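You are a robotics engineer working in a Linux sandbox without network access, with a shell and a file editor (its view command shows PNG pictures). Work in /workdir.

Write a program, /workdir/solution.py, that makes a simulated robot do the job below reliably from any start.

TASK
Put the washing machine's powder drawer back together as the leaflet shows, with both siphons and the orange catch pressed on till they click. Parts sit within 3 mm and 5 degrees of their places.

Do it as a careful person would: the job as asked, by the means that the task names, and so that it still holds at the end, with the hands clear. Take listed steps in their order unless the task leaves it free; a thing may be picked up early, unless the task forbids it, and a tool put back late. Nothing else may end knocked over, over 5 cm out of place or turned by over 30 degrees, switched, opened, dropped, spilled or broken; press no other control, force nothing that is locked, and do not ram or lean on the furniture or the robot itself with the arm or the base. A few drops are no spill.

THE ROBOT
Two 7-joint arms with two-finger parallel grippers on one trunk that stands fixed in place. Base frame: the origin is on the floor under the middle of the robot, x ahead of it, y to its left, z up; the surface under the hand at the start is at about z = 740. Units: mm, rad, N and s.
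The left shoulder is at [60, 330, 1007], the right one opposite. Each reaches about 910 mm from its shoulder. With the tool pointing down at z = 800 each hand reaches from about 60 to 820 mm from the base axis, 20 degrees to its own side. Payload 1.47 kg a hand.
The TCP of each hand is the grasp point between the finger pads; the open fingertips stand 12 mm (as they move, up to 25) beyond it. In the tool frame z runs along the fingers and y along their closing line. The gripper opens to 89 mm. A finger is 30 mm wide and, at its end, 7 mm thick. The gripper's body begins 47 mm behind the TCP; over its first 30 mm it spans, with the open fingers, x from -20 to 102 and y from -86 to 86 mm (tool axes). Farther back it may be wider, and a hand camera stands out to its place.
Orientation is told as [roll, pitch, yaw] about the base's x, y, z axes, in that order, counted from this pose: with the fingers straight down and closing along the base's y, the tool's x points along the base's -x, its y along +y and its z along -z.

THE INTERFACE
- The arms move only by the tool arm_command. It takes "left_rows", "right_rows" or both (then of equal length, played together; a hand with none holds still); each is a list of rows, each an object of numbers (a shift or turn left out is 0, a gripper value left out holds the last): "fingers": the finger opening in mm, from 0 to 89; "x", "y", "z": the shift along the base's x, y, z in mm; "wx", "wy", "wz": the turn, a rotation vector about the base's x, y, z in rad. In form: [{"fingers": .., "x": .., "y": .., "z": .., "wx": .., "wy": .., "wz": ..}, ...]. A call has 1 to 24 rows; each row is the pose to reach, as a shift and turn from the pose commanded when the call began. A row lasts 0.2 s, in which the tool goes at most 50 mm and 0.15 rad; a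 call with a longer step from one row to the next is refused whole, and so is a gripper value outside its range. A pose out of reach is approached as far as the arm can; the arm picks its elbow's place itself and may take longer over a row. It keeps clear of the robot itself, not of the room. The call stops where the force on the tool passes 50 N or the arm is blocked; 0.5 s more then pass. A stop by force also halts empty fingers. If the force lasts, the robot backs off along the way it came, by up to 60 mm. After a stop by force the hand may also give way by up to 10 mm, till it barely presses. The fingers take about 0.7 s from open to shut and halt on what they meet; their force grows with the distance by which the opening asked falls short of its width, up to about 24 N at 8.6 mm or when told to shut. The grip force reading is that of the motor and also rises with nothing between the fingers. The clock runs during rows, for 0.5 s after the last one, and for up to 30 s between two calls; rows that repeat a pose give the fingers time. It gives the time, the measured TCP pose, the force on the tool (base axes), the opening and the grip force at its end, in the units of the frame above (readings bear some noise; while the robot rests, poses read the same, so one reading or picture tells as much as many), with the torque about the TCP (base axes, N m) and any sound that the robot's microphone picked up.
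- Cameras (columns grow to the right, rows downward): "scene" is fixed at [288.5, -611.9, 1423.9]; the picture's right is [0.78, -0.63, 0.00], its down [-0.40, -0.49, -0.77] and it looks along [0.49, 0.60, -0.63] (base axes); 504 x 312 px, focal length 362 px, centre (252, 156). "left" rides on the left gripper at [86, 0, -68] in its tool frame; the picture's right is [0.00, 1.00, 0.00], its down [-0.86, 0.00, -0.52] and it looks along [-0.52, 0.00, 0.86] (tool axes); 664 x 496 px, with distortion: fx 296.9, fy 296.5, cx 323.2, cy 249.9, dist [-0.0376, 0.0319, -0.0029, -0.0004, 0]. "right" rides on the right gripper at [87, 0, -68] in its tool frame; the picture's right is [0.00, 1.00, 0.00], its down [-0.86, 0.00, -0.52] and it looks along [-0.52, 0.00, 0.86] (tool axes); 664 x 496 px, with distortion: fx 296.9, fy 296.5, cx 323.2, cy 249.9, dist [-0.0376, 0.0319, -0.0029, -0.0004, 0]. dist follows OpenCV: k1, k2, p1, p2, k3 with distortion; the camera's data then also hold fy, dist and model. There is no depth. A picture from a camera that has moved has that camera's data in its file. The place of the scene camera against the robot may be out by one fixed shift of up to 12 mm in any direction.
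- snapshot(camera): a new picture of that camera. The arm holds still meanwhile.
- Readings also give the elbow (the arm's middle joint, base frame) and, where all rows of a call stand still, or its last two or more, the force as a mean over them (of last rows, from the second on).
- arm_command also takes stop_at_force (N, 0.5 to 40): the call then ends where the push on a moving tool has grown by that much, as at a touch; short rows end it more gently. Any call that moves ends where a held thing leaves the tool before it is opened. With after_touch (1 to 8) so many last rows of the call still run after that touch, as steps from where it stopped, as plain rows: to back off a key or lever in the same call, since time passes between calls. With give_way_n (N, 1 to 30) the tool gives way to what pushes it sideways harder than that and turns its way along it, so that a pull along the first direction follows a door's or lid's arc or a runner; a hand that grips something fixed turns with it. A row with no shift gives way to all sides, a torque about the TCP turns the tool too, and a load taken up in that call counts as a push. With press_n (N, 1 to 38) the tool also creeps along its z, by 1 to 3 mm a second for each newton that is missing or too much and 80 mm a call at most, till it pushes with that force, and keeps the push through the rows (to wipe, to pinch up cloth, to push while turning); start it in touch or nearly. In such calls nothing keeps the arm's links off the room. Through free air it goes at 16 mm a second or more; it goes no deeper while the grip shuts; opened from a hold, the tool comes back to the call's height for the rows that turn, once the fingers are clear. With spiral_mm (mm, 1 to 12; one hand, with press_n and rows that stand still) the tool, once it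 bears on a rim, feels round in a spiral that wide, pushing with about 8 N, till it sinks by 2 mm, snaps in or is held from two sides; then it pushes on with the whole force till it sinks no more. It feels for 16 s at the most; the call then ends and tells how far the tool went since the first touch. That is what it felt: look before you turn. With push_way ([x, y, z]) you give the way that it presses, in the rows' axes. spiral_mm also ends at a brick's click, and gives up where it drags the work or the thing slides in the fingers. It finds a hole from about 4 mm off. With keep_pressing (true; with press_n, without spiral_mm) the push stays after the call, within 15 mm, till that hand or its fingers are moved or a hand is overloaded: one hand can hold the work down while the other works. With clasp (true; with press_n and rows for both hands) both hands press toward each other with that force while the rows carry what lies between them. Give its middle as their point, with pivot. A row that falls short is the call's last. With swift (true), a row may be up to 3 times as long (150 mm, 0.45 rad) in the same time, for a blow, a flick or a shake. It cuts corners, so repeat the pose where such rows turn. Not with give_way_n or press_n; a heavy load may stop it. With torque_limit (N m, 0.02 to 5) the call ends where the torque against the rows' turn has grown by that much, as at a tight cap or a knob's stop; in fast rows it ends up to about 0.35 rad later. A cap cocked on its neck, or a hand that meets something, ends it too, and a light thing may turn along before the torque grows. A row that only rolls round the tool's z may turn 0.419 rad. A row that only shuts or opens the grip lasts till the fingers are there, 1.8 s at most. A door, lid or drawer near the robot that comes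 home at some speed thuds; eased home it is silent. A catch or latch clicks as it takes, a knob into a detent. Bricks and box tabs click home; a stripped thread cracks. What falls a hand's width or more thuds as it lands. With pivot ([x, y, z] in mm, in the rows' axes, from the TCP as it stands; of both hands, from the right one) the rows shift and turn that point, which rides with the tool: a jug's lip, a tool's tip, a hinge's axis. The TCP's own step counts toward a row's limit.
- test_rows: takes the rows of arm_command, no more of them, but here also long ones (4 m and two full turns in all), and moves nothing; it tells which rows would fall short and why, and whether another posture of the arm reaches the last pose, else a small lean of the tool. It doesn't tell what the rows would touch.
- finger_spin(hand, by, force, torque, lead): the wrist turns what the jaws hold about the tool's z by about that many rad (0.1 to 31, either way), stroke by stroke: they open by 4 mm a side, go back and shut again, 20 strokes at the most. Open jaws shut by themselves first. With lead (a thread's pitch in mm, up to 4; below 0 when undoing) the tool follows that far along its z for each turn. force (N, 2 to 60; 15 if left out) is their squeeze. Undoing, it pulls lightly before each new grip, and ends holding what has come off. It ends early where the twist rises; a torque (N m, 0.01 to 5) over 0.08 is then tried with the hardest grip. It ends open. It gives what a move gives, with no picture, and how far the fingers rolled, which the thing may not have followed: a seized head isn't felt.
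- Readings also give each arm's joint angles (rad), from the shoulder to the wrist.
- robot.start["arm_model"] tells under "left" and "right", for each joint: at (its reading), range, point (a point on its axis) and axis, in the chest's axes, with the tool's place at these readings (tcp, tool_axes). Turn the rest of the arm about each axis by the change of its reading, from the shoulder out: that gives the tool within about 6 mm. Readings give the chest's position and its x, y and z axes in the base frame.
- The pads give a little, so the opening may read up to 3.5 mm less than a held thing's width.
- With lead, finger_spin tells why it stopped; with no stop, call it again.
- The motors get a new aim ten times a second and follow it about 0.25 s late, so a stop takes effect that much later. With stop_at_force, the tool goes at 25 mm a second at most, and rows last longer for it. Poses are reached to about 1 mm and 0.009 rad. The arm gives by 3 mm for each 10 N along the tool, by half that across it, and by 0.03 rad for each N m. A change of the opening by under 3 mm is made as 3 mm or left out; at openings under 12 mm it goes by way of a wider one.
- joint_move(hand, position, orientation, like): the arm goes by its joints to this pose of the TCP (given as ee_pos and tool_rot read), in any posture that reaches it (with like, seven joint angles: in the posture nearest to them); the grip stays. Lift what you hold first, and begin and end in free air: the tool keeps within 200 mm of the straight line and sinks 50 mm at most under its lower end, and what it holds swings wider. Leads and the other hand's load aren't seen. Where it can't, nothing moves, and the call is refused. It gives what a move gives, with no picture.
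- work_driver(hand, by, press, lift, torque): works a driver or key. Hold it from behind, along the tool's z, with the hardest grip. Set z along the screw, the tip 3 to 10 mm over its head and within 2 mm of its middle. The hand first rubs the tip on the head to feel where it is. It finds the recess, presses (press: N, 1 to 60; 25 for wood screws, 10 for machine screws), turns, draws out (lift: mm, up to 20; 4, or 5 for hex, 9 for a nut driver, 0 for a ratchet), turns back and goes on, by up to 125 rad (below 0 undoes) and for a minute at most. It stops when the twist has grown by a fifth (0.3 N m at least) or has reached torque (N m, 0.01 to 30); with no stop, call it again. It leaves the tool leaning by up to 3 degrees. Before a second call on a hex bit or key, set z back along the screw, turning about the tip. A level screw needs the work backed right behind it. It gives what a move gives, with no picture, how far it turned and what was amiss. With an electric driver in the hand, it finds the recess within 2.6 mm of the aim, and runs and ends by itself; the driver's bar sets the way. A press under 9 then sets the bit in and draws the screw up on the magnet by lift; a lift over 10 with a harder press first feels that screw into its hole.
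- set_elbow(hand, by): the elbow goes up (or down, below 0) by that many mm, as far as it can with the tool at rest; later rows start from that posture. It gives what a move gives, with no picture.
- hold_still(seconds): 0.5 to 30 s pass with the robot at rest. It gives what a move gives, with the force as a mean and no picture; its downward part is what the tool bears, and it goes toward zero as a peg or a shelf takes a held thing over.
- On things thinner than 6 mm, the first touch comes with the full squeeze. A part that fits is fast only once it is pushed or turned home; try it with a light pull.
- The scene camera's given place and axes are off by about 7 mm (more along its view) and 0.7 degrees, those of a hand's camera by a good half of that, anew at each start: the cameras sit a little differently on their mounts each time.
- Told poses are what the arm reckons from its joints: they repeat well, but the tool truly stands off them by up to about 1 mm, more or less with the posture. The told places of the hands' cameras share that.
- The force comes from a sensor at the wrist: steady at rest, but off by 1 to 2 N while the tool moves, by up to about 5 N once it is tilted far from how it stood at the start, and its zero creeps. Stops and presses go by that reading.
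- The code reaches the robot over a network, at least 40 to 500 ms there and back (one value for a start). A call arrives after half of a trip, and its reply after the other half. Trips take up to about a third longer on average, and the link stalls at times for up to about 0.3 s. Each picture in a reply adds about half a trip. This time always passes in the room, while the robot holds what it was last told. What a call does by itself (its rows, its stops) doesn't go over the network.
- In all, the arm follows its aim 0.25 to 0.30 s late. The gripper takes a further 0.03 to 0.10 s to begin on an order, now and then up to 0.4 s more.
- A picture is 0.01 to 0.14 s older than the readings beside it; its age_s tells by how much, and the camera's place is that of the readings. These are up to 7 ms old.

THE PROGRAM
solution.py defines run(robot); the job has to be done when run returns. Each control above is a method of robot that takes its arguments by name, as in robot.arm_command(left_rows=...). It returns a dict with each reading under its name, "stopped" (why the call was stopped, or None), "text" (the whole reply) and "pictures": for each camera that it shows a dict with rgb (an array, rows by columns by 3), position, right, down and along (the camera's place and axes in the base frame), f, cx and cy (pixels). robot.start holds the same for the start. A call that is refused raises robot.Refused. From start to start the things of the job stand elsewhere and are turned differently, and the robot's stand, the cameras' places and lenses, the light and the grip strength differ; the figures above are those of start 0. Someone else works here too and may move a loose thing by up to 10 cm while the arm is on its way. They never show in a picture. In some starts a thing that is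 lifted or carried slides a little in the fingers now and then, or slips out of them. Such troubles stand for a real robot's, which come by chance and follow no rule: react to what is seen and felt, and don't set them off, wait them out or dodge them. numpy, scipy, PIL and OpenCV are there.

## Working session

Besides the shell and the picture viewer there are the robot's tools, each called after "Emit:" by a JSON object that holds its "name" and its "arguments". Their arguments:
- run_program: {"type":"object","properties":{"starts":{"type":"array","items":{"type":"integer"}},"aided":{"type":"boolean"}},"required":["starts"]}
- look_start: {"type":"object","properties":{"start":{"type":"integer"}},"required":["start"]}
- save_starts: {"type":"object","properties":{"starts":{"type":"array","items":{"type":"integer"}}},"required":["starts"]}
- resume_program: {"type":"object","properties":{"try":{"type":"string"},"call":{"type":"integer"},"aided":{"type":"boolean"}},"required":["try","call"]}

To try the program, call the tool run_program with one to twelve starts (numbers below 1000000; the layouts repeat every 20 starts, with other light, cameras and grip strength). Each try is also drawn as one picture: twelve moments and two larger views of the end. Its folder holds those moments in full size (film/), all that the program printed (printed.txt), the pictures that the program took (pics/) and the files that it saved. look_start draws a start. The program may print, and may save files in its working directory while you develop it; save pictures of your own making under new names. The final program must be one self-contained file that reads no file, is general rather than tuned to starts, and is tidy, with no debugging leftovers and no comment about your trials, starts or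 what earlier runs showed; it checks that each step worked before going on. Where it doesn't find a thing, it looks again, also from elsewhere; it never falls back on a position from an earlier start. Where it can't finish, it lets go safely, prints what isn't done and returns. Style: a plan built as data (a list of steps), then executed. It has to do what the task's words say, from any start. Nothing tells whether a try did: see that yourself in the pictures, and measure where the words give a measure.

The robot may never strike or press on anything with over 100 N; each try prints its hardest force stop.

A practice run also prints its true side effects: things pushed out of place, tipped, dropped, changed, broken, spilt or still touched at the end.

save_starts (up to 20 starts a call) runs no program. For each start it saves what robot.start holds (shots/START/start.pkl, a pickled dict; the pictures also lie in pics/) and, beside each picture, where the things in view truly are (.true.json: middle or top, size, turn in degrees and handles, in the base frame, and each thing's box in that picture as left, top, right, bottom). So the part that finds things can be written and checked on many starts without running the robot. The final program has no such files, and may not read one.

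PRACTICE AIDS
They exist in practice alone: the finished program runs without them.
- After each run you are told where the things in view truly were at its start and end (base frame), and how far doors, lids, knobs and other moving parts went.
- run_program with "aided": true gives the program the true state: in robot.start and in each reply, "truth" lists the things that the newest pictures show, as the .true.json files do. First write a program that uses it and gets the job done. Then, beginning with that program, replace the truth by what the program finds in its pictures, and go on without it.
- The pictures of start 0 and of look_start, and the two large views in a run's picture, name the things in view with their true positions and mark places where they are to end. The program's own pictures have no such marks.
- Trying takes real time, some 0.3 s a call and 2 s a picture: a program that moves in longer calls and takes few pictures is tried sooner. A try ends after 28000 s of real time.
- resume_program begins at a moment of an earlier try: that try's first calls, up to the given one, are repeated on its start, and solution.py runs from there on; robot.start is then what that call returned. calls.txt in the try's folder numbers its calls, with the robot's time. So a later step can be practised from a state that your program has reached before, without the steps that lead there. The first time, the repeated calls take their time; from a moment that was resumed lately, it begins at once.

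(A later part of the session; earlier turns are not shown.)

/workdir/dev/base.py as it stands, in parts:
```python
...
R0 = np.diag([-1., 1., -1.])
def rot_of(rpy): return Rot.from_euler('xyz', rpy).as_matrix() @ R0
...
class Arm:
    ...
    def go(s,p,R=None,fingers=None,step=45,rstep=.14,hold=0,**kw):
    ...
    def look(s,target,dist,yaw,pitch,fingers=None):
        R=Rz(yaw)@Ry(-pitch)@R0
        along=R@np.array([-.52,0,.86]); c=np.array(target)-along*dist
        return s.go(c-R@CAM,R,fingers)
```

Emit:
{"name": "run_program", "arguments": {"starts": [4], "aided": true}}

```text
start 4: the program crashed; ended at 6 s after 3 calls; force stops 0; side effects: none; picture: runs/003_start4/film.png
truly, at the start (base frame, mm): powder drawer middle [509.0, -16.0, 769.0], turned -40.0 degrees; liquid gate middle [660.0, 340.0, 775.0], turned -90.0 degrees; lane divider middle [660.0, 270.0, 775.0], turned -90.0 degrees; dosing insert middle [540.0, -295.0, 776.0], turned -90.0 degrees; softener lid middle [645.0, -305.0, 756.0], turned -90.0 degrees; drawer front middle [595.0, -405.0, 780.0], turned -90.0 degrees; softener siphon middle [660.0, 200.0, 763.0], turned -90.0 degrees; bleach siphon middle [560.0, 330.0, 763.0], turned -90.0 degrees; release catch middle [560.0, 230.0, 751.0], turned -90.0 degrees; blue parts tray middle [615.0, 270.0, 749.0], turned -90.0 degrees
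truly, at the end (base frame, mm): powder drawer middle [509.0, -16.0, 769.0], turned -40.0 degrees; liquid gate middle [660.0, 340.0, 775.0], turned -90.0 degrees; lane divider middle [660.0, 270.0, 775.0], turned -90.0 degrees; dosing insert middle [540.0, -295.0, 776.0], turned -90.0 degrees; softener lid middle [645.0, -305.0, 756.0], turned -90.0 degrees; drawer front middle [595.0, -405.0, 780.0], turned -90.0 degrees; softener siphon middle [660.0, 200.0, 763.0], turned -90.0 degrees; bleach siphon middle [560.0, 330.0, 763.0], turned -90.0 degrees; release catch middle [560.0, 230.0, 751.0], turned -90.0 degrees; drawer leaflet middle [892.0, -71.0, 873.0], turned -85.0 degrees; blue parts tray middle [615.0, 270.0, 749.0], turned -90.0 degrees; teal parts tray middle [595.0, -340.0, 746.0], turned -90.0 degrees
tre': [660.0, 200.0, 763.0], 'size': [21.0, 21.0, 38.0], 'yaw': -90.0, 'tilt': 0, 'foot_top_z': [744.0, 782.0]}, {'name': 'bleach siphon', 'centre': [560.0, 330.0, 763.0], 'size': [21.0, 21.0, 38.0], 'yaw': -90.0, 'tilt': 0, 'foot_top_z': [744.0, 782.0]}, {'name': 'release catch', 'centre': [560.0, 230.0, 751.0], 'size': [20.0, 24.0, 14.0], 'yaw': -90.0, 'tilt': 0, 'foot_top_z': [744.0, 758.0]}, {'name': 'blue parts tray', 'centre': [615.0, 270.0, 749.0], 'size': [240.0, 220.0, 18.0], 'yaw': -90.0, 'tilt': 0, 'foot_top_z': [740.0, 758.0]}]
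t: 5.5
left_ee_pos: [400.1, 448.8, 1049.9]
left_tool_rot: [0.0, 0.0, 0.0]
left_ft_force: [0.0, 0.2, 0.1]
left_ft_torque: [-0.02, -0.01, 0.0]
left_width: 88.8
left_gripper_force: 0.0
left_joint angles: [0.939, -0.798, -0.888, 2.155, -0.588, 1.562, -2.908]
left_elbow: [-17.0, 503.9, 1235.0]
right_ee_pos: [687.4, -10.0, 1014.5]
right_tool_rot: [0.004, -0.498, -0.005]
right_ft_force: [1.2, 1.1, -0.9]
right_ft_torque: [-0.14, 0.09, -0.08]
right_width: 88.8
right_gripper_force: 0.1
right_joint angles: [0.749, 0.499, -0.286, 1.422, -0.147, 0.805, -2.531]
right_elbow: [204.9, -215.0, 1239.8]
right joints allow a turn about the tool's z of: [6.109, -0.524]
chest position: [0.0, -0.0, 1007.0]
chest axes: [[1.0, 0.0, 0.0], [0.0, 1.0, 0.0], [0.0, 0.0, 1.0]]
['stopped', 'text', 't', 'left_ee_pos', 'left_tool_rot', 'left_ft_force', 'left_ft_torque', 'left_width', 'left_gripper_force', 'left_joint angles', 'left_elbow', 'right_ee_pos', 'right_tool_rot', 'right_ft_force', 'right_ft_torque', 'right_width', 'right_gripper_force', 'right_joint angles', 'right_elbow', "right joints allow a turn about the tool's z of", 'chest position', 'chest axes', 'truth', 'pictures'] []
Traceback (most recent call last):
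  File "solution.py", line 43, in run
    r=a.look([840,-10,880],300,0,.5); print(r['text']); print(list(r), list(r['pictures'])); snap(a,'leaf')
                                                                                             ~~~~^^^^^^^^^^
  File "solution.py", line 41, in snap
    r=robot.snapshot(camera=a.n); out.append((tag,a.n,r)); print(tag,r[a.n+'_ee_pos'],r[a.n+'_tool_rot'],a.p.round(1),r['t'])
                                                                     ~^^^^^^^^^^^^^^^
KeyError: 'right_ee_pos'
```

```bash
cd /workdir; cat runs/003_start4/printed.txt | head -c 600; ls -R runs/003_start4 | head -40; cat runs/003_start4/calls.txt | cut -c1-300; cat > dev/e1.py <<'E'
def run(robot):
    a=Arm(robot,'right'); l=Arm(robot,'left')
    out=[]
    def snap(a,tag):
        r=robot.snapshot(camera=a.n); out.append((tag,a.n,r,a.last)); print(tag,a.last[a.n+'_ee_pos'],a.last[a.n+'_tool_rot'],a.p.round(1),a.last['t'], list(r))
    l.go([400,450,1050])
    r=a.look([880,-70,880],300,0.08,.5); snap(a,'leaf')
    for y in (70,-20,-110,-200):
        a.look([890,y,920],170,0.08,.5); snap(a,'leaf')
        a.look([840,y,820],170,0.08,.3); snap(a,'leaf')
    a.go([500,-100,1050],R0)
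    for yaw in (0,1.2,2.4):
        a.look([509,-16,760],250,-yaw,-.3); snap(a,'drawer')
    pickle.dump(out,open('out.pkl','wb'))
E
cat dev/base.py dev/e1.py > solution.py
```

```text
/workdir/runs/003_start4 ['stopped', 'text', 't', 'left_ee_pos', 'left_tool_rot', 'left_ft_force', 'left_ft_torque', 'left_width', 'left_gripper_force', 'left_joint angles', 'left_elbow', 'right_ee_pos', 'right_tool_rot', 'right_ft_force', 'right_ft_torque', 'right_width', 'right_gripper_force', 'right_joint angles', 'right_elbow', 'chest position', 'chest axes', 'truth', 'pictures', 'arm_model'] ['Refused', 'start']
[{'name': 'powder drawer', 'centre': [509.0, -16.0, 769.0], 'size': [258.0, 130.0, 58.0], 'yaw': -40.0, 'tilt': 0, 'foot_top_z': [740.0, 798.0]}, {'name': 'liquid gate', 'centre':runs/003_start4:
calls.txt
film
film.png
pics
printed.txt
solution.py

runs/003_start4/film:
00_0s.png
01_0s.png
02_0s.png
03_5s.png
04_5s.png
05_5s.png
06_5s.png
07_5s.png
08_5s.png
09_6s.png
10_6s.png
11_6s.png

runs/003_start4/pics:
000_left.json
000_left.png
000_right.json
000_right.png
000_scene.json
000_scene.png
004_right.json
004_right.png
1 2.4 s arm_command
2 5.5 s arm_command
3 5.6 s snapshot
```

Emit:
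{"name": "run_program", "arguments": {"starts": [4], "aided": true}}

```text
start 4: the program ran to its end; ended at 28 s after 26 calls; force stops 0; side effects: none; picture: runs/004_start4/film.png
truly, at the start (base frame, mm): powder drawer middle [509.0, -16.0, 769.0], turned -40.0 degrees; liquid gate middle [660.0, 340.0, 775.0], turned -90.0 degrees; lane divider middle [660.0, 270.0, 775.0], turned -90.0 degrees; dosing insert middle [540.0, -295.0, 776.0], turned -90.0 degrees; softener lid middle [645.0, -305.0, 756.0], turned -90.0 degrees; drawer front middle [595.0, -405.0, 780.0], turned -90.0 degrees; softener siphon middle [660.0, 200.0, 763.0], turned -90.0 degrees; bleach siphon middle [560.0, 330.0, 763.0], turned -90.0 degrees; release catch middle [560.0, 230.0, 751.0], turned -90.0 degrees; blue parts tray middle [615.0, 270.0, 749.0], turned -90.0 degrees
truly, at the end (base frame, mm): powder drawer middle [509.0, -16.0, 769.0], turned -40.0 degrees; liquid gate middle [660.0, 340.0, 775.0], turned -90.0 degrees; lane divider middle [660.0, 270.0, 775.0], turned -90.0 degrees; dosing insert middle [540.0, -295.0, 776.0], turned -90.0 degrees; softener lid middle [645.0, -305.0, 756.0], turned -90.0 degrees; drawer front middle [595.0, -405.0, 780.0], turned -90.0 degrees; softener siphon middle [660.0, 200.0, 763.0], turned -90.0 degrees; bleach siphon middle [560.0, 330.0, 763.0], turned -90.0 degrees; release catch middle [560.0, 230.0, 751.0], turned -90.0 degrees; teal parts tray middle [595.0, -340.0, 746.0], turned -90.0 degrees; blue parts tray middle [615.0, 270.0, 749.0], turned -90.0 degrees; drawer leaflet middle [892.0, -71.0, 873.0], turned -85.0 degrees
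leaf [728.2, -82.2, 1012.6] [0.0, -0.496, 0.077] [ 728.   -82.2 1013.2] 4.2 ['stopped', 'text', 'taken', 'truth', 'pictures']
leaf [792.7, -2.4, 999.0] [0.002, -0.498, 0.077] [850.5  66.8 987.5] 5.7 ['stopped', 'text', 'taken', 'truth', 'pictures']
leaf [757.8, -1.2, 908.5] [0.003, -0.302, 0.078] [814.7  68.  894. ] 7.3 ['stopped', 'text', 'taken', 'truth', 'pictures']
leaf [792.6, -91.6, 998.7] [0.002, -0.492, 0.08] [850.5 -23.2 987.5] 8.9 ['stopped', 'text', 'taken', 'truth', 'pictures']
leaf [757.3, -90.9, 905.8] [0.003, -0.302, 0.079] [814.7 -22.  894. ] 10.4 ['stopped', 'text', 'taken', 'truth', 'pictures']
leaf [792.9, -181.5, 999.0] [0.0, -0.496, 0.082] [ 850.5 -113.2  987.5] 11.9 ['stopped', 'text', 'taken', 'truth', 'pictures']
leaf [756.8, -181.6, 904.7] [-0.004, -0.298, 0.078] [ 814.7 -112.   894. ] 13.5 ['stopped', 'text', 'taken', 'truth', 'pictures']
leaf [793.0, -271.5, 999.3] [0.0, -0.501, 0.08] [ 850.5 -203.2  987.5] 15.1 ['stopped', 'text', 'taken', 'truth', 'pictures']
leaf [757.0, -271.3, 905.1] [0.003, -0.3, 0.077] [ 814.7 -202.   894. ] 16.6 ['stopped', 'text', 'taken', 'truth', 'pictures']
drawer [453.1, -85.3, 926.2] [0.002, 0.3, -0.002] [510.4 -16.  913.4] 21.6 ['stopped', 'text', 'taken', 'truth', 'pictures']
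drawer [451.3, -86.4, 925.3] [0.0, 0.304, -1.197] [509.5 -17.3 913.4] 25.1 ['stopped', 'text', 'taken', 'truth', 'pictures']
drawer [450.7, -86.6, 925.0] [-0.002, 0.3, -2.403] [508.  -17.  913.4] 27.6 ['stopped', 'text', 'taken', 'truth', 'pictures']
```

```bash
cd /workdir; ls runs/004_start4/pics | tr '\n' ' '; cat > dev/view.py <<'E'
import sys
from PIL import Image
# usage: view.py out cols scale rot files...
out,cols,scale,rot=sys.argv[1],int(sys.argv[2]),float(sys.argv[3]),int(sys.argv[4])
ims=[Image.open(f).convert('RGB') for f in sys.argv[5:]]
w,h=int(max(i.width for i in ims)*scale),int(max(i.height for i in ims)*scale)
W=Image.new('RGB',(w*cols,h*((len(ims)+cols-1)//cols)))
for j,im in enumerate(ims): W.paste(im.rotate(rot).resize((int(im.width*scale),int(im.height*scale)),Image.BICUBIC),((j%cols)*w,(j//cols)*h))
W.save(out)
E
f=($(ls runs/004_start4/pics/*_right.png)); python3 dev/view.py /tmp/a.png 1 2.2 180 ${f[1]}; python3 dev/view.py /tmp/b.png 2 1.4 180 ${f[2]} ${f[4]} ${f[3]} ${f[5]}
```

```text
000_left.json 000_left.png 000_right.json 000_right.png 000_scene.json 000_scene.png 003_right.json 003_right.png 006_right.json 006_right.png 008_right.json 008_right.png 010_right.json 010_right.png 012_right.json 012_right.png 015_right.json 015_right.png 017_right.json 017_right.png 019_right.json 019_right.png 021_right.json 021_right.png 025_right.json 025_right.png 028_right.json 028_right.png 030_right.json 030_right.png 
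```

View /tmp/a.png

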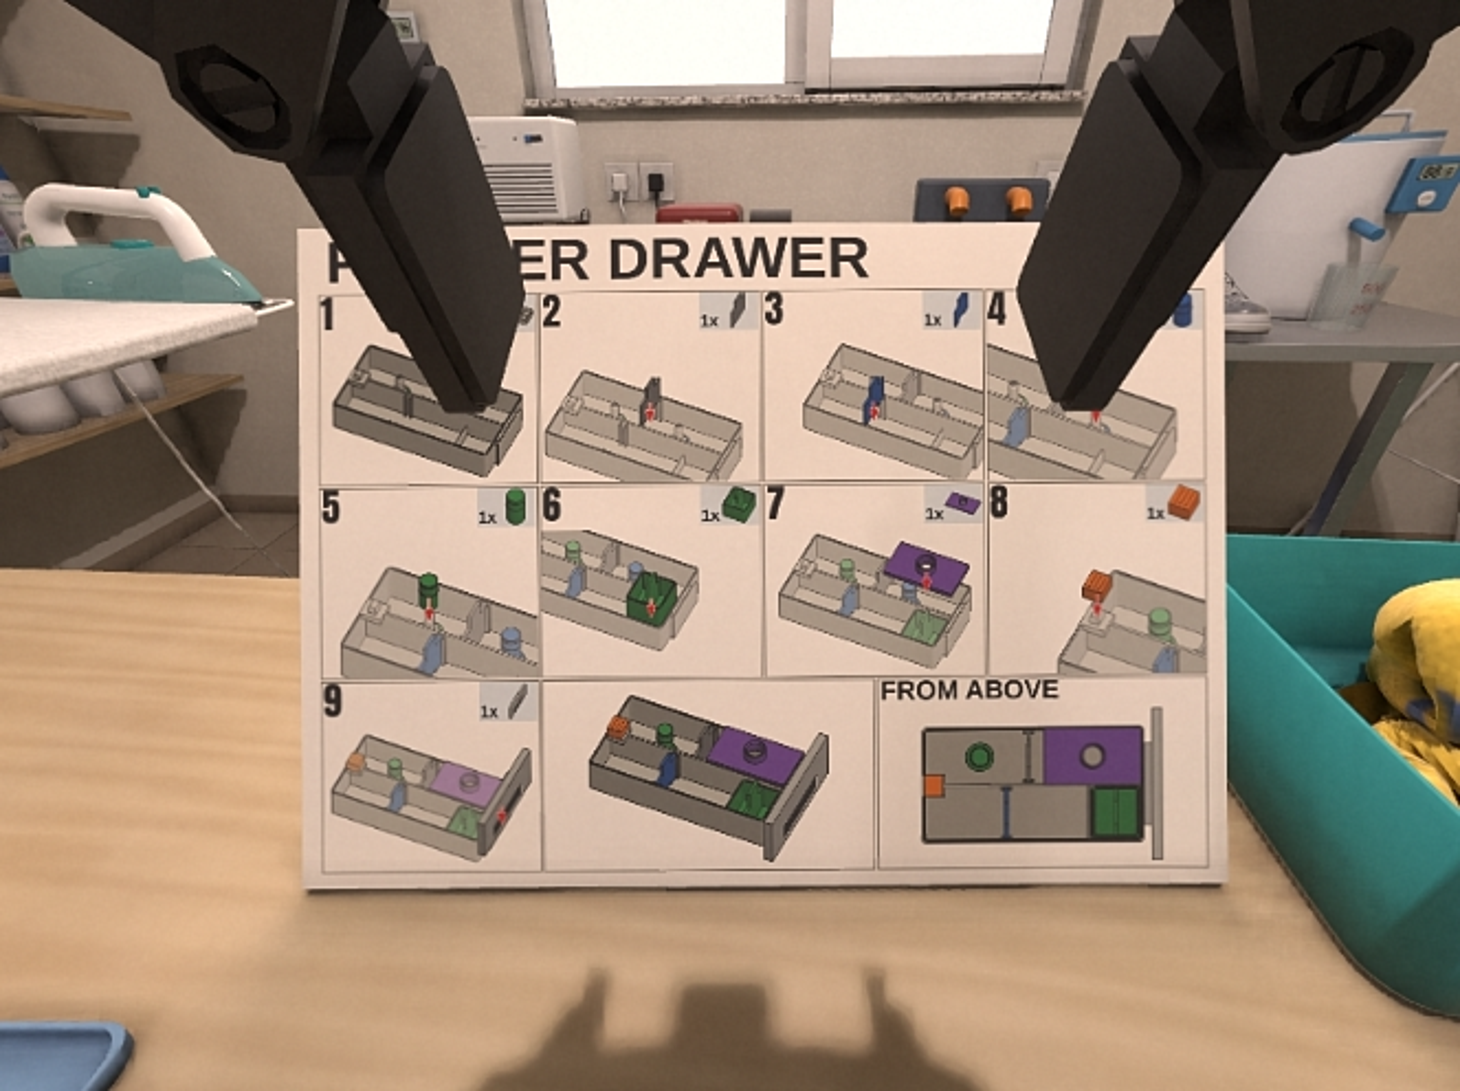

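```bash
cd /workdir; f=($(ls runs/004_start4/pics/*_right.png)); python3 dev/view.py /tmp/a.png 2 1.4 180 ${f[2]} ${f[6]} ${f[3]} ${f[7]}; python3 dev/view.py /tmp/b.png 2 1.4 0 ${f[10]} ${f[11]} ${f[12]}
```

```text
(no output)
```

View /tmp/a.png

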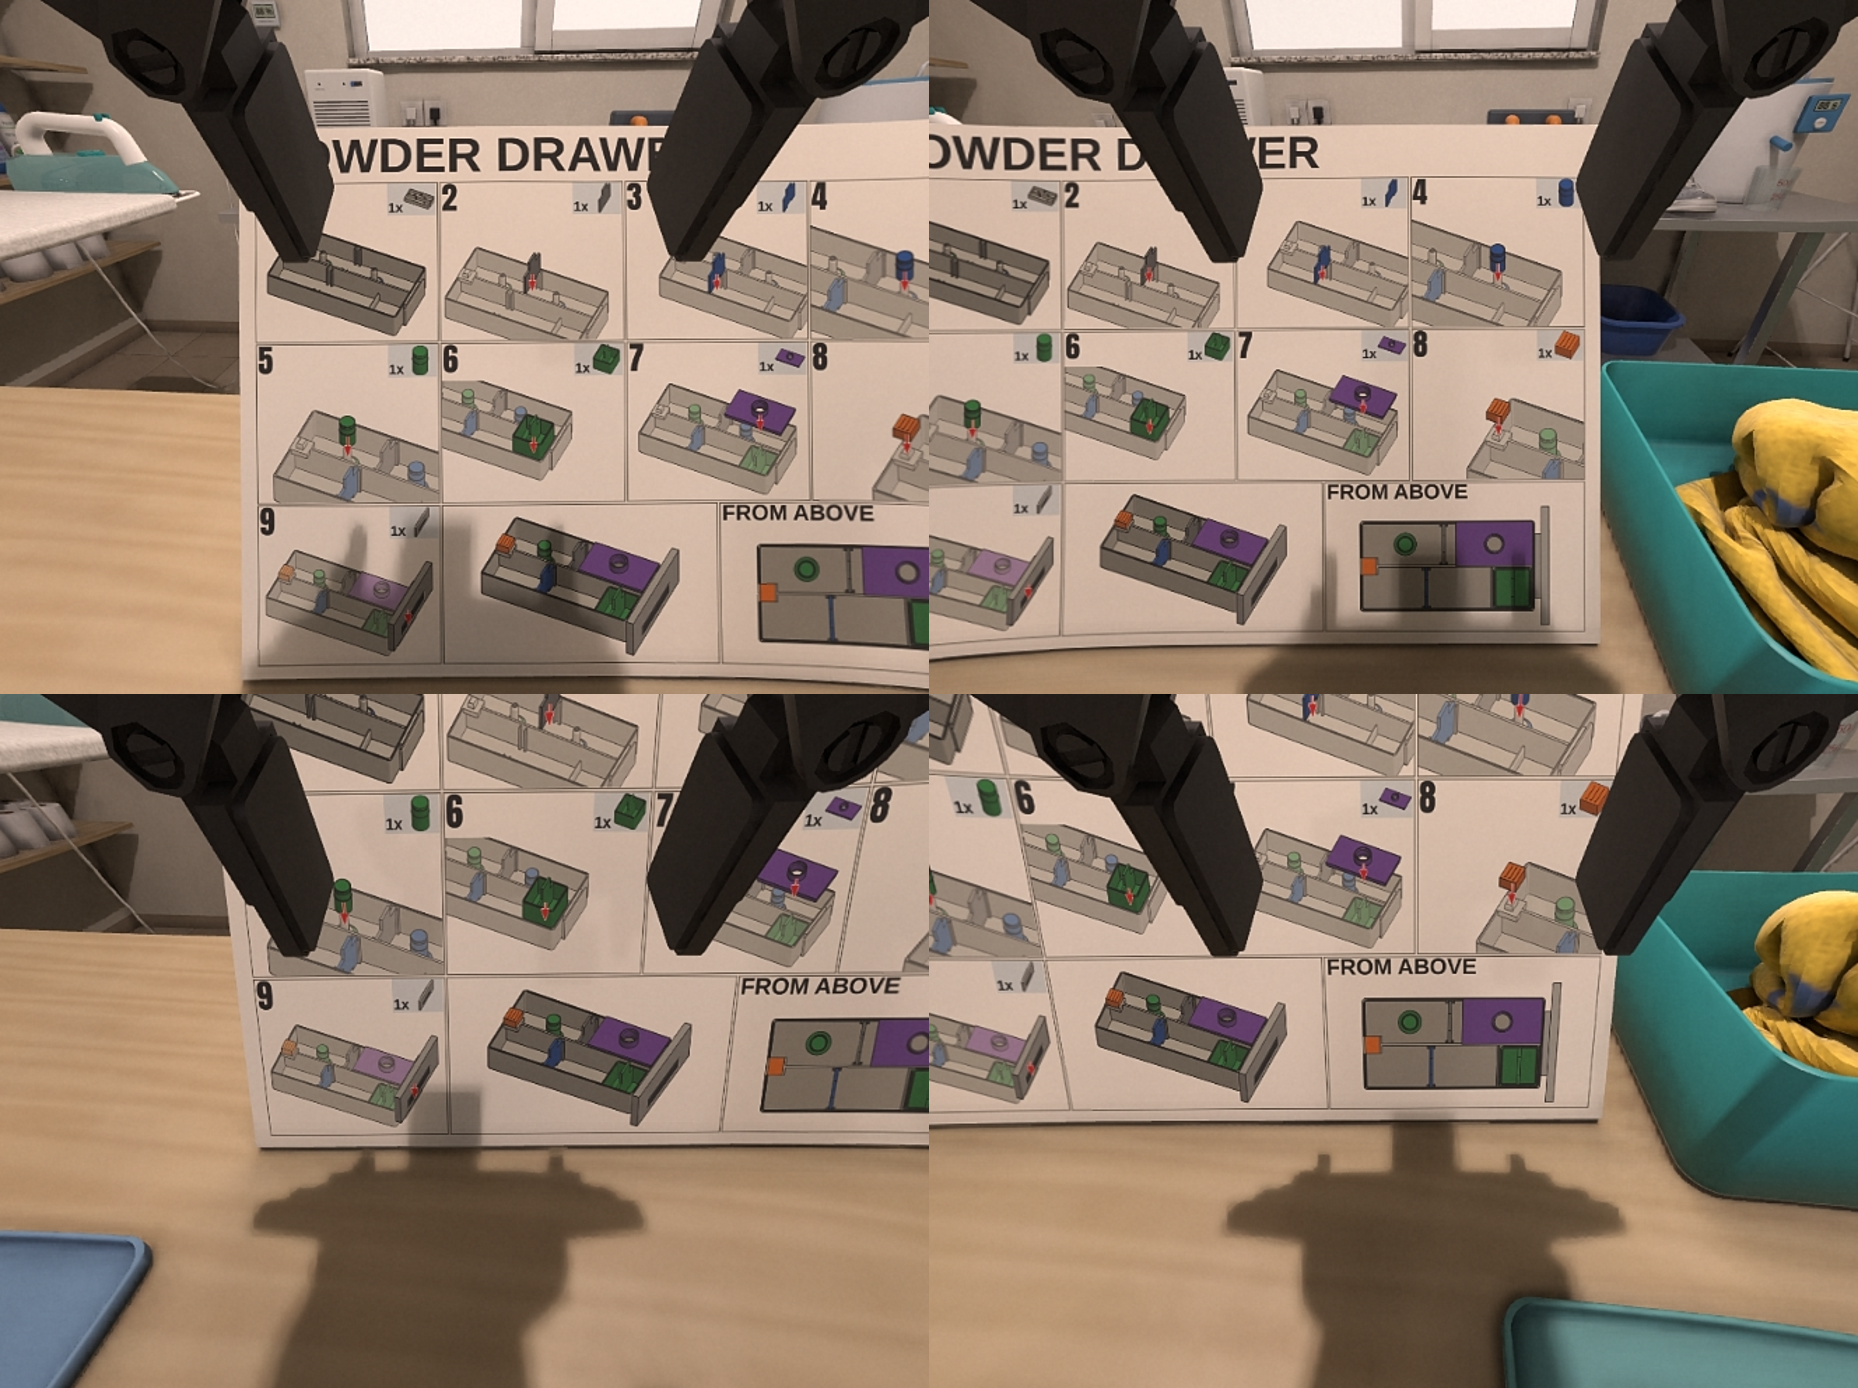

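View /tmp/b.png

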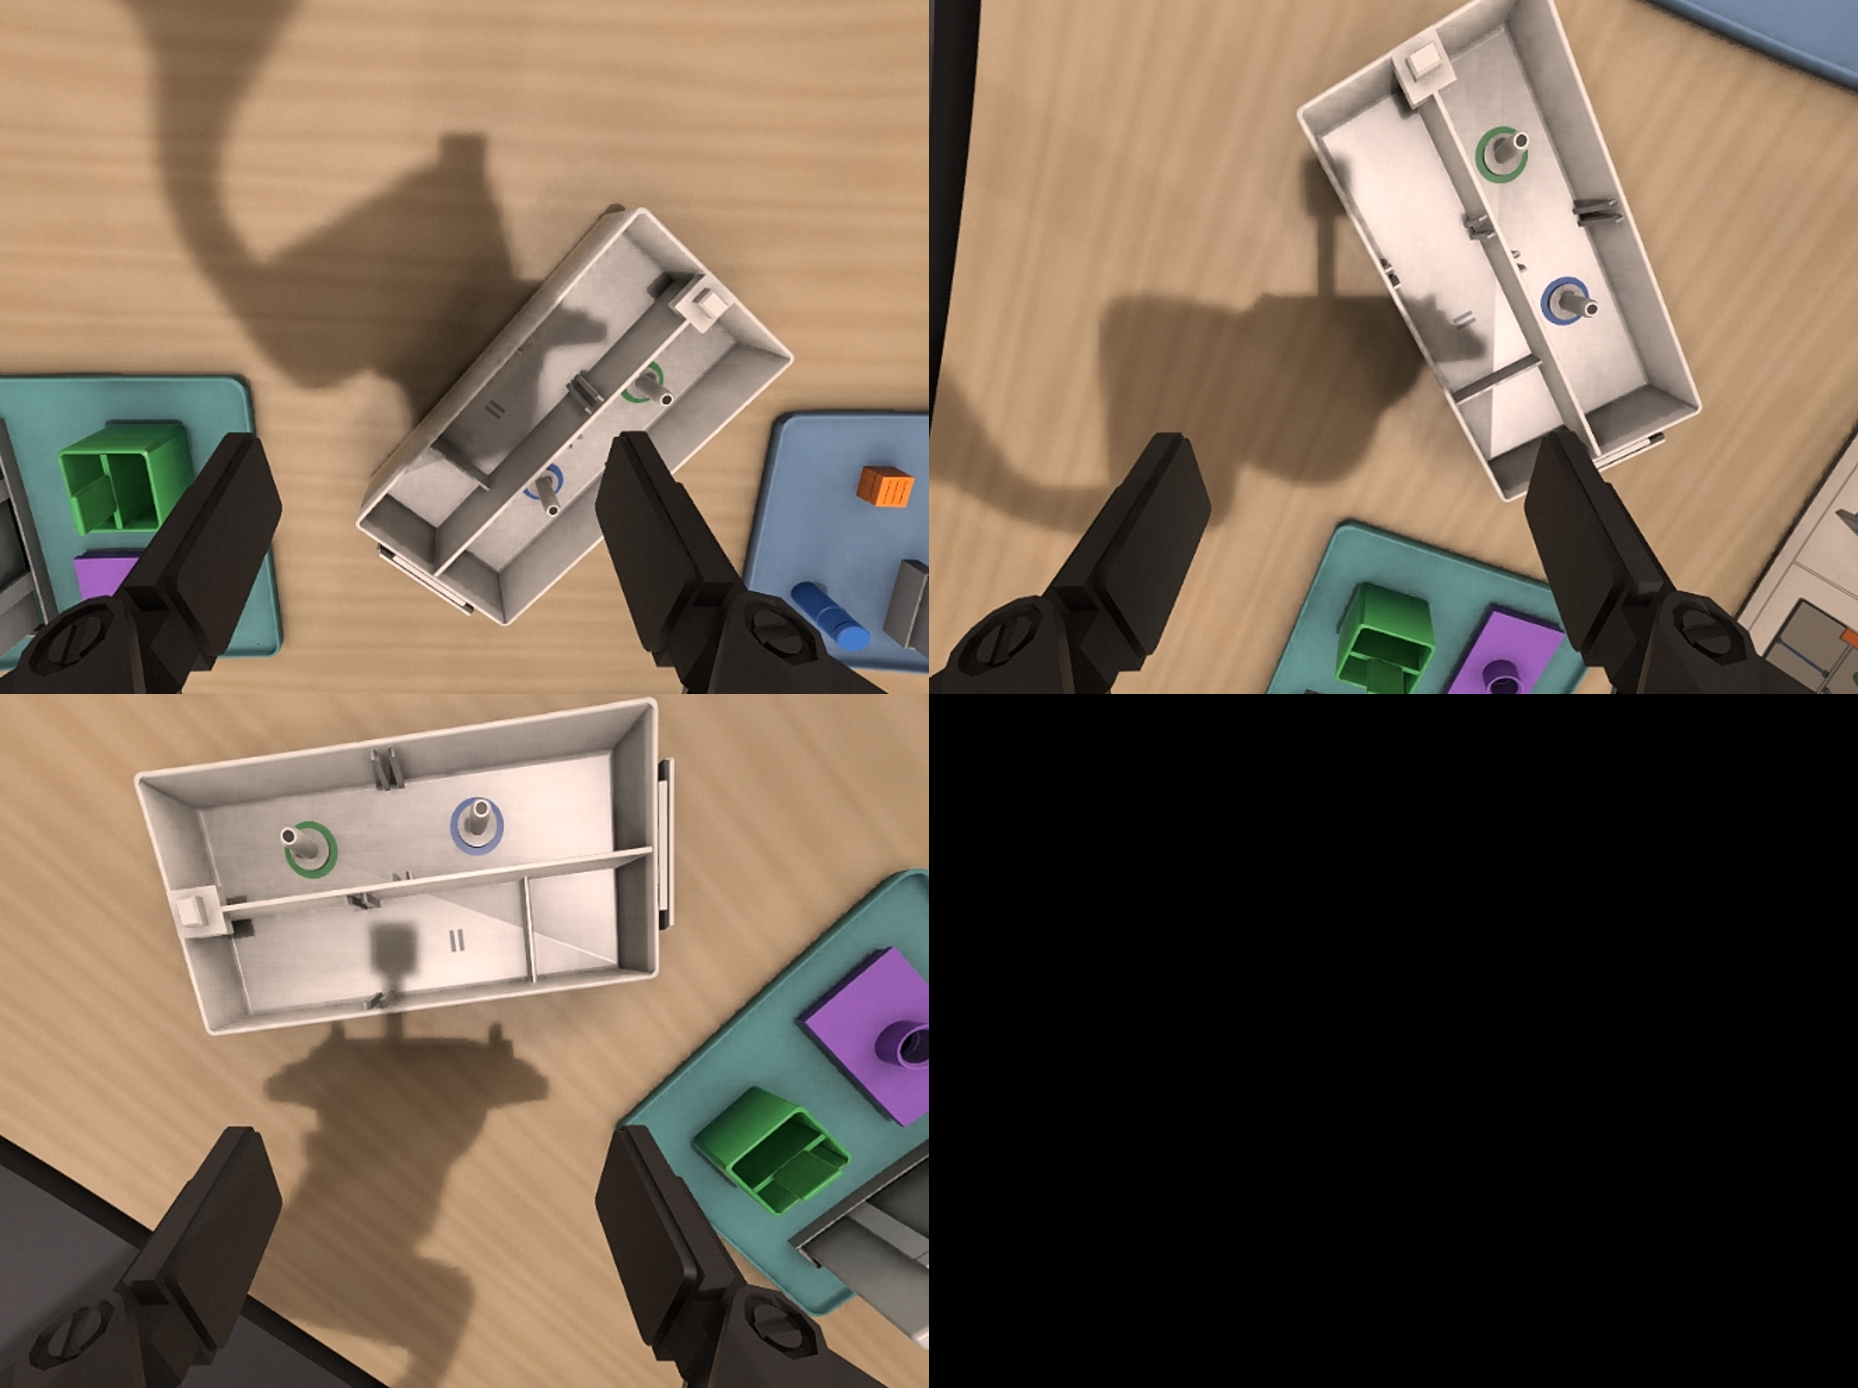

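```bash
cd /workdir; python3 - <<'E'
import pickle
o=pickle.load(open('runs/004_start4/out.pkl','rb'))
print(o[1][3]['text'][:1500]); print(o[1][3]['stopped']); print(o[1][2]['text'], o[1][2]['taken']); print({k:v for k,v in o[1][2]['pictures']['right'].items() if k!='rgb'})
import numpy as np
exec(open('dev/base.py').read())
for tag,n,r,last in o:
    p=r['pictures'][n]; R=rot_of(last[n+'_tool_rot']); t=np.array(last[n+'_ee_pos'])
    print((R.T@(p['position']-t)).round(2),(R.T@p['right']).round(4),(R.T@p['along']).round(4))
for i in range(0,20,3):
    d=pickle.load(open(f'shots/{i}/start.pkl','rb'))
    for n in ('left','right'):
        p=d['pictures'][n]; R=rot_of(d[n+'_tool_rot']); t=np.array(d[n+'_ee_pos'])
        print(i,n,(R.T@(p['position']-t)).round(2),(R.T@p['right']).round(4),(R.T@p['along']).round(4),p['f'],p['fy'],p['cx'],p['cy'],p['dist'])
E
```

```text
t: 5.7
left_ee_pos: [399.6, 450.3, 1049.8]
left_tool_rot: [0.0, 0.0, 0.0]
left_ft_force: [0.0, 0.1, 0.3]
left_ft_torque: [-0.02, 0.0, 0.0]
left_width: 88.8
left_gripper_force: 0.0
left_joint angles: [0.935, -0.799, -0.888, 2.155, -0.59, 1.562, -2.909]
left_elbow: [-17.9, 504.7, 1235.0]
right_ee_pos: [792.7, -2.4, 999.0]
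right_tool_rot: [0.002, -0.498, 0.077]
right_ft_force: [1.6, 1.4, -1.1]
right_ft_torque: [-0.17, 0.13, -0.09]
right_width: 88.8
right_gripper_force: 0.0
right_joint angles: [0.527, 1.098, -0.251, 0.45, 0.049, 1.136, -2.765]
right_elbow: [312.1, -197.9, 1095.0]
right hand out of reach, approached as far as the arm can: row 3 (row 3: the arm is stretched; short by 13.0 mm and 0.0 rad)
right joints allow a turn about the tool's z of: [5.934, -0.349]
chest position: [0.0, -0.0, 1007.0]
chest axes: [[1.0, 0.0, 0.0], [0.0, 1.0, 0.0], [0.0, 0.0, 1.0]]
None
taken 
{'position': array([ 685.1,  -11. , 1016.2]), 'right': array([-0.0762,  0.9971,  0.0035]), 'down': array([0.5031, 0.0355, 0.8635]), 'along': array([ 0.8609,  0.0675, -0.5043]), 'f': 296.9, 'cx': 323.2, 'cy': 249.9, 'fy': 296.5, 'dist': array([-0.0376,  0.0319, -0.0029, -0.0004,  0.    ]), 'model': 'radial', 'age_s': 0.048}
[ 87.38  -0.26 -66.38] [-0.0022  1.     -0.0018] [-5.172e-01  4.000e-04  8.559e-01]
[ 86.62  -0.16 -66.67] [-2.3e-03  1.0e+00 -7.0e-04] [-5.178e-01 -6.000e-04  8.555e-01]
[ 8.768e+01 -6.000e-02 -6.565e+01] [-3.0e-04  1.0e+00 -1.1e-03] [-5.145e-01  7.000e-04  8.575e-01]
[ 86.58  -0.85 -66.71] [-0.0032  1.      0.0011] [-0.5185 -0.0027  0.8551]
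[ 86.65   0.1  -66.9 ] [-0.0029  1.     -0.0011] [-5.161e-01 -5.000e-04  8.565e-01]
[ 86.6   -0.45 -67.1 ] [-0.0029  1.      0.0016] [-0.5173 -0.0029  0.8558]
[ 86.65   0.11 -66.58] [-7.000e-04  9.999e-01 -2.100e-03] [-0.5183  0.0015  0.8552]
[ 86.35  -1.26 -67.47] [-0.0032  1.      0.0012] [-0.5202 -0.0028  0.854 ]
[ 86.62  -0.41 -66.99] [-0.0021  1.     -0.0013] [-0.5178  0.      0.8555]
[ 8.575e+01  1.000e-02 -6.674e+01] [ 2.0e-04  1.0e+00 -1.2e-03] [-0.5166  0.0012  0.8562]
[ 86.26   1.03 -66.74] [-0.0012  1.     -0.0012] [-5.167e-01  4.000e-04  8.562e-01]
[ 8.681e+01 -5.000e-02 -6.672e+01] [-1.1e-03  1.0e+00 -8.0e-04] [-5.162e-01  1.000e-04  8.564e-01]
0 left [ 86.    -0.45 -67.8 ] [3.e-04 1.e+00 3.e-04] [-5.166e-01 -1.000e-04  8.563e-01] 296.9 296.5 323.2 249.9 [-0.0376  0.0319 -0.0029 -0.0004  0.    ]
0 right [ 86.5   0.2 -66.8] [-3.e-04  1.e+00  2.e-04] [-5.177e-01 -3.000e-04  8.555e-01] 296.9 296.5 323.2 249.9 [-0.0376  0.0319 -0.0029 -0.0004  0.    ]
3 left [ 86.8    0.67 -67.5 ] [-5.0e-04  1.0e+00 -2.2e-03] [-0.517   0.0016  0.856 ] 296.9 296.5 323.2 249.9 [-0.0376  0.0319 -0.0029 -0.0004  0.    ]
3 right [ 86.8   0.  -67. ] [ 9.e-04  1.e+00 -2.e-03] [-0.5164  0.0022  0.8564] 296.9 296.5 323.2 249.9 [-0.0376  0.0319 -0.0029 -0.0004  0.    ]
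6 left [ 87.3    0.27 -67.6 ] [ 6.e-04  1.e+00 -3.e-04] [-5.186e-01  6.000e-04  8.550e-01] 296.9 296.5 323.2 249.9 [-0.0376  0.0319 -0.0029 -0.0004  0.    ]
6 right [ 86.5   -0.13 -66.9 ] [-3.e-04  1.e+00 -5.e-04] [-5.181e-01  3.000e-04  8.554e-01] 296.9 296.5 323.2 249.9 [-0.0376  0.0319 -0.0029 -0.0004  0.    ]
9 left [ 8.596e+01 -4.000e-02 -6.793e+01] [-5.e-04  1.e+00  5.e-04] [-5.161e-01 -7.000e-04  8.565e-01] 296.9 296.5 323.2 249.9 [-0.0376  0.0319 -0.0029 -0.0004  0.    ]
9 right [ 86.47   0.19 -67.27] [ 3.e-04  1.e+00 -3.e-04] [-5.155e-01  4.000e-04  8.569e-01] 296.9 296.5 323.2 249.9 [-0.0376  0.0319 -0.0029 -0.0004  0.    ]
12 left [ 87.06  -0.47 -67.87] [ 0.0017  1.     -0.0011] [-0.5174  0.0018  0.8558] 296.9 296.5 323.2 249.9 [-0.0376  0.0319 -0.0029 -0.0004  0.    ]
12 right [ 86.3   0.  -66.8] [ 6.e-04  1.e+00 -2.e-04] [-5.177e-01  5.000e-04  8.555e-01] 296.9 296.5 323.2 249.9 [-0.0376  0.0319 -0.0029 -0.0004  0.    ]
15 left [ 87.5   0.  -67.8] [-4.e-04  1.e+00  8.e-04] [-0.5156 -0.0009  0.8568] 296.9 296.5 323.2 249.9 [-0.0376  0.0319 -0.0029 -0.0004  0.    ]
15 right [ 86.5  -0.3 -66.6] [-2.0e-04  1.0e+00  1.4e-03] [-0.5166 -0.0014  0.8562] 296.9 296.5 323.2 249.9 [-0.0376  0.0319 -0.0029 -0.0004  0.    ]
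18 left [ 85.83  -0.56 -67.53] [-4.e-04  1.e+00  3.e-04] [-5.182e-01 -6.000e-04  8.553e-01] 296.9 296.5 323.2 249.9 [-0.0376  0.0319 -0.0029 -0.0004  0.    ]
18 right [ 86.6    0.47 -66.7 ] [-1.6e-03  1.0e+00  2.0e-04] [-0.5176 -0.001   0.8555] 296.9 296.5 323.2 249.9 [-0.0376  0.0319 -0.0029 -0.0004  0.    ]
```

```bash
cd /workdir; cat > /tmp/q.py <<'E'
import pickle, numpy as np
exec(open('dev/base.py').read())
Q=[]
for i in range(20):
    d=pickle.load(open(f'shots/{i}/start.pkl','rb'))
    for n in ('left','right'): Q.append(d[n+'_joint angles'])
Q=np.array(Q)
for j in range(7):
    qs=np.linspace(.00105,.004,300000)
    s=np.abs(np.exp(2j*np.pi*Q[:,j][None]/qs[:,None]).mean(1))
    print(j,qs[s.argmax()],s.max())
def fk(m,q):
    R=np.eye(3);t=np.zeros(3)
    for a,p,dq in zip(m['axis'],m['point'],np.array(q)-m['at']):
        a=np.array(a)/np.linalg.norm(a);r=Rot.from_rotvec(a*dq).as_matrix()
        t=t+R@(p-r@p);R=R@r
    return R@m['tcp']+t,R@np.array(m['tool_axes']).T
for i in range(0,20,4):
    d=pickle.load(open(f'shots/{i}/start.pkl','rb'))
    for n in ('left','right'):
        m=d['arm_model'][n]
        p,R=fk(m,np.zeros(7)); 
        p1,R1=fk(m,d[n+'_joint angles'])
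        c=d['pictures'][n]; Rm=np.array(m['tool_axes']).T
        print(i,n,p.round(1),(p1+d['chest position']-d[n+'_ee_pos']).round(1),(np.array(m['tcp'])+[0,0,1007]-d[n+'_ee_pos']).round(1), (Rm.T@(c['position']-np.array(m['tcp'])-[0,0,1007])).round(2),(Rm.T@c['along']).round(4),(Rm.T@c['right']).round(4))
E
python3 /tmp/q.py
```

```text
0 0.0023414946383154608 0.5469803529786293
1 0.002342684475614919 0.5333317844560764
2 0.002341307804359348 0.5223685862730729
3 0.0023420453068176894 0.49879401965594855
4 0.002341838806129354 0.5510347607086974
5 0.0023428516428388095 0.545889378349064
6 0.002341455304851016 0.5854020912325049
0 left [-40.9 330.  882.4] [ 0.1 -0.4  0.2] [-0.1  0.   0. ] [ 85.95  -0.32 -67.74] [-0.5172 -0.001   0.8559] [-1.1e-03  1.0e+00  5.0e-04]
0 right [ -41.  -330.   882.2] [ 0.5 -0.4  0.1] [0.1 0.  0.1] [ 86.56   0.3  -66.75] [-0.5172 -0.0011  0.8558] [-1.1e-03  1.0e+00  6.0e-04]
4 left [-41.  330.2 882.4] [-0.1  0.3 -0.3] [-0.2  0.   0. ] [ 87.1   -0.47 -67.7 ] [-5.17e-01  6.00e-04  8.56e-01] [-0.0014  1.     -0.0015]
4 right [ -41.1 -329.9  882.3] [-0.1  0.1  0.6] [0. 0. 0.] [ 86.32   0.14 -66.6 ] [-5.17e-01  3.00e-04  8.56e-01] [-0.0015  1.     -0.0014]
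8 left [-41.  330.1 882.3] [-0.6  0.3 -0.6] [-0.1  0.  -0.1] [ 86.66   0.64 -67.87] [-0.5177 -0.      0.8556] [6.e-04 1.e+00 4.e-04]
8 right [ -40.9 -329.9  882.3] [-0.1 -0.1 -0.3] [ 0.1  0.1 -0.1] [ 86.81  -0.3  -66.78] [-5.175e-01 -1.000e-04  8.557e-01] [4.e-04 1.e+00 3.e-04]
12 left [-41.  330.  882.4] [-0.1 -0.5  0.2] [0.  0.  0.1] [ 87.07  -0.35 -67.77] [-5.175e-01  7.000e-04  8.558e-01] [ 9.e-04  1.e+00 -3.e-04]
12 right [ -41.  -329.9  882.3] [ 0.3 -0.   0.6] [0.  0.  0.1] [ 8.629e+01 -4.000e-02 -6.671e+01] [-5.176e-01  7.000e-04  8.556e-01] [ 1.1e-03  1.0e+00 -1.0e-04]
16 left [-41.  330.  882.2] [-0.3 -0.4 -0. ] [ 0.1 -0.1  0. ] [ 85.94   0.13 -67.65] [-0.5176  0.001   0.8556] [ 2.e-04  1.e+00 -1.e-03]
16 right [ -41.1 -329.9  882.3] [-0.2 -0.1 -0.3] [0.1 0.  0. ] [ 86.79   0.31 -66.61] [-0.5179  0.001   0.8555] [ 5.e-04  1.e+00 -1.e-03]
```

```bash
cd /workdir; cat > dev/base.py <<'E'
import numpy as np, json, pickle, time, os
from scipy.spatial.transform import Rotation as Rot
R0 = np.diag([-1., 1., -1.])
def rot_of(rpy): return Rot.from_euler('xyz', rpy).as_matrix() @ R0
def rpy_of(R): return Rot.from_matrix(R @ R0.T).as_euler('xyz')
def rv(w): return Rot.from_rotvec(w).as_matrix()
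def lg(R): return Rot.from_matrix(R).as_rotvec()
def Rz(a): return rv([0,0,a])
def Ry(a): return rv([0,a,0])
def Rx(a): return rv([a,0,0])
CAM = np.array([86.,0,-68])
class Kin:
    def __init__(s,start,n):
        m=start['arm_model'][n]; s.at=np.array(m['at']); s.lo,s.hi=np.array(m['range']).T
        s.ax=np.array(m['axis']); s.ax/=np.linalg.norm(s.ax,axis=1)[:,None]; c=np.array(start['chest position'])
        s.pt=np.array(m['point'])+c; s.tcp=np.array(m['tcp'])+c; s.Rt=np.array(m['tool_axes']).T
    def fk(s,q):
        R=np.eye(3);t=np.zeros(3);A=[];P=[]
        rs=rv(s.ax*(q-s.at)[:,None])
        for a,p,r in zip(s.ax,s.pt,rs):
            A.append(R@a);P.append(R@p+t); t=t+R@(p-r@p);R=R@r
        return R@s.tcp+t,R@s.Rt,np.array(A),np.array(P)
    def ik(s,p,R,q,it=60):
        q=np.array(q,float)
        for i in range(it):
            p1,R1,A,P=s.fk(q); e=np.r_[(p-p1)/300,lg(R@R1.T)]
            if np.linalg.norm(e)<1e-4: break
            J=np.vstack([np.cross(A,p1-P).T/300,A.T]); dq=J.T@np.linalg.solve(J@J.T+1e-3*np.eye(6),e)
            q=np.clip(q+dq*min(1,.4/np.abs(dq).max()),s.lo+.05,s.hi-.05)
        return q,np.linalg.norm(e)
class Arm:
    def __init__(s, robot, name):
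        s.r=robot; s.n=name; s.last=robot.start; s.sync(); s.k=Kin(robot.start,name); s.q0=s.q
    @property
    def q(s): return np.array(s.last[s.n+'_joint angles'])
    def sync(s):
        s.p=np.array(s.last[s.n+'_ee_pos']); s.R=rot_of(s.last[s.n+'_tool_rot'])
    def go(s,p,R=None,fingers=None,step=45,rstep=.14,hold=0,**kw):
        R=s.R if R is None else R; p=np.array(p,float)
        while True:
            d=p-s.p; w=lg(R@s.R.T)
            n=max(1,int(np.ceil(max(np.linalg.norm(d)/step,np.linalg.norm(w)/rstep))))
            m=min(n,24-hold)
            rows=[]
            for i in list(range(1,m+1))+[m]*hold:
                t=i/n; row=dict(zip(['x','y','z','wx','wy','wz'],map(float,[*(d*t),*(w*t)])))
                if fingers is not None: row['fingers']=fingers
                rows.append(row)
            s.last=s.r.arm_command(**{s.n+'_rows':rows},**kw)
            if s.last['stopped'] or 'out of reach' in s.last['text']:
                print('stopped',s.last['stopped'],[l for l in s.last['text'].split('\n') if 'reach' in l]); s.sync(); return s.last
            s.p=s.p+d*m/n; s.R=rv(w*m/n)@s.R
            if m==n: return s.last
    def solve(s,p,R):
        best=None
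        for j7 in (-2.4,-.8,.8,2.4):
            q=s.q0.copy(); q[6]=j7; q,e=s.k.ik(p,R,q)
            c=np.abs(q-s.q0)[:6].sum()
            if e<1e-3 and (best is None or c<best[0]): best=(c,q)
        return None if best is None else best[1]
    def jump(s,p,R):
        q=s.solve(p,R)
        if q is None: print('no ik'); return False
        try: s.last=s.r.joint_move(hand=s.n,position=[float(x) for x in p],orientation=[float(x) for x in rpy_of(R)],like=[float(x) for x in q])
        except s.r.Refused as e: print('refused',e); return False
        s.p=np.array(p,float); s.R=R; return True
def viewpose(target,dist,yaw,pitch):
    R=Rz(yaw)@Ry(-pitch)@R0
    along=R@np.array([-.52,0,.86]); c=np.array(target)-along*dist
    return c-R@CAM,R
E
cat > dev/e2.py <<'E'
def run(robot):
    a=Arm(robot,'right'); l=Arm(robot,'left')
    out=[]
    def view(a,tag,target,dist,yaw,pitch):
        p,R=viewpose(target,dist,yaw,pitch)
        if a.solve(p,R) is None: print(tag,yaw,'no ik'); return
        if a.p[2]<920: a.go([a.p[0],a.p[1],920])
        up=np.array([p[0],p[1],max(p[2],920)])
        if not a.jump(up,R): return
        a.go(p,R,hold=2)
        r=robot.snapshot(camera=a.n); out.append((tag,a.n,r['pictures'][a.n],{k:v for k,v in a.last.items() if k!='pictures'},a.p.copy(),a.R.copy())); print(len(out)-1,tag,a.last[a.n+'_ee_pos'],a.p.round(1),a.last['t'])
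    l.go([400,480,1050])
    print(robot.test_rows(right_rows=[dict(x=300),dict(x=600)]))
    D=lambda x,y,z: np.array([509,-16,740])+Rz(np.radians(-40))@[x,y,z]
    y0=np.radians(-40)
    for x in (-110,-40,30,115):
        for yaw in (0,-np.pi/2,-np.pi):
            view(a,'drawer',D(x,0,40),150,y0+yaw,-.35)
    view(a,'drawer',D(0,0,40),230,y0,-.54); view(a,'drawer',D(0,0,40),230,y0-np.pi/2,-.54);view(a,'drawer',D(0,0,40),230,y0-3*np.pi/2,-.54)
    view(a,'drawer',D(125,0,30),150,y0-np.pi,.2); view(a,'drawer',D(125,-45,30),140,y0-np.pi*1.35,.1);view(a,'drawer',D(125,45,30),140,y0-np.pi*.6,0)
    view(a,'drawer',D(-115,0,45),140,y0,.3); view(a,'drawer',D(-115,0,45),140,y0-np.pi/2,0); view(a,'drawer',D(-115,0,45),140,y0-np.pi*1.5,.2)
    view(a,'drawer',D(0,30,30),160,y0-np.pi*1.5,0); view(a,'drawer',D(0,-30,30),160,y0-np.pi*.5,0)
    for tag,c,d in (('insert',[540,-295,780],150),('lid',[645,-305,760],150),('front',[595,-405,790],170)):
        for yaw,pitch in ((0,-.54),(0,.2),(-np.pi/2,-.3),(-np.pi/2,.2),(-np.pi,0),(-1.5*np.pi,.2),(-1.75*np.pi,0)):
            view(a,tag,c,d,yaw,pitch)
    a.go([a.p[0],a.p[1],1000]); a.jump(np.array([400,-400,1050.]),R0)
    for tag,c,d in (('plates',[660,305,780],150),('siphon',[660,200,765],140),('catch',[560,230,755],135)):
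        for yaw,pitch in ((0,-.54),(0,.2),(np.pi/2,-.3),(np.pi/2,.3),(np.pi,-.1),(1.5*np.pi,.2),(1.75*np.pi,0)):
            view(l,tag,c,d,yaw,pitch)
    pickle.dump(out,open('out.pkl','wb'))
E
cat dev/base.py dev/e2.py > solution.py
```

```text
(no output)
```

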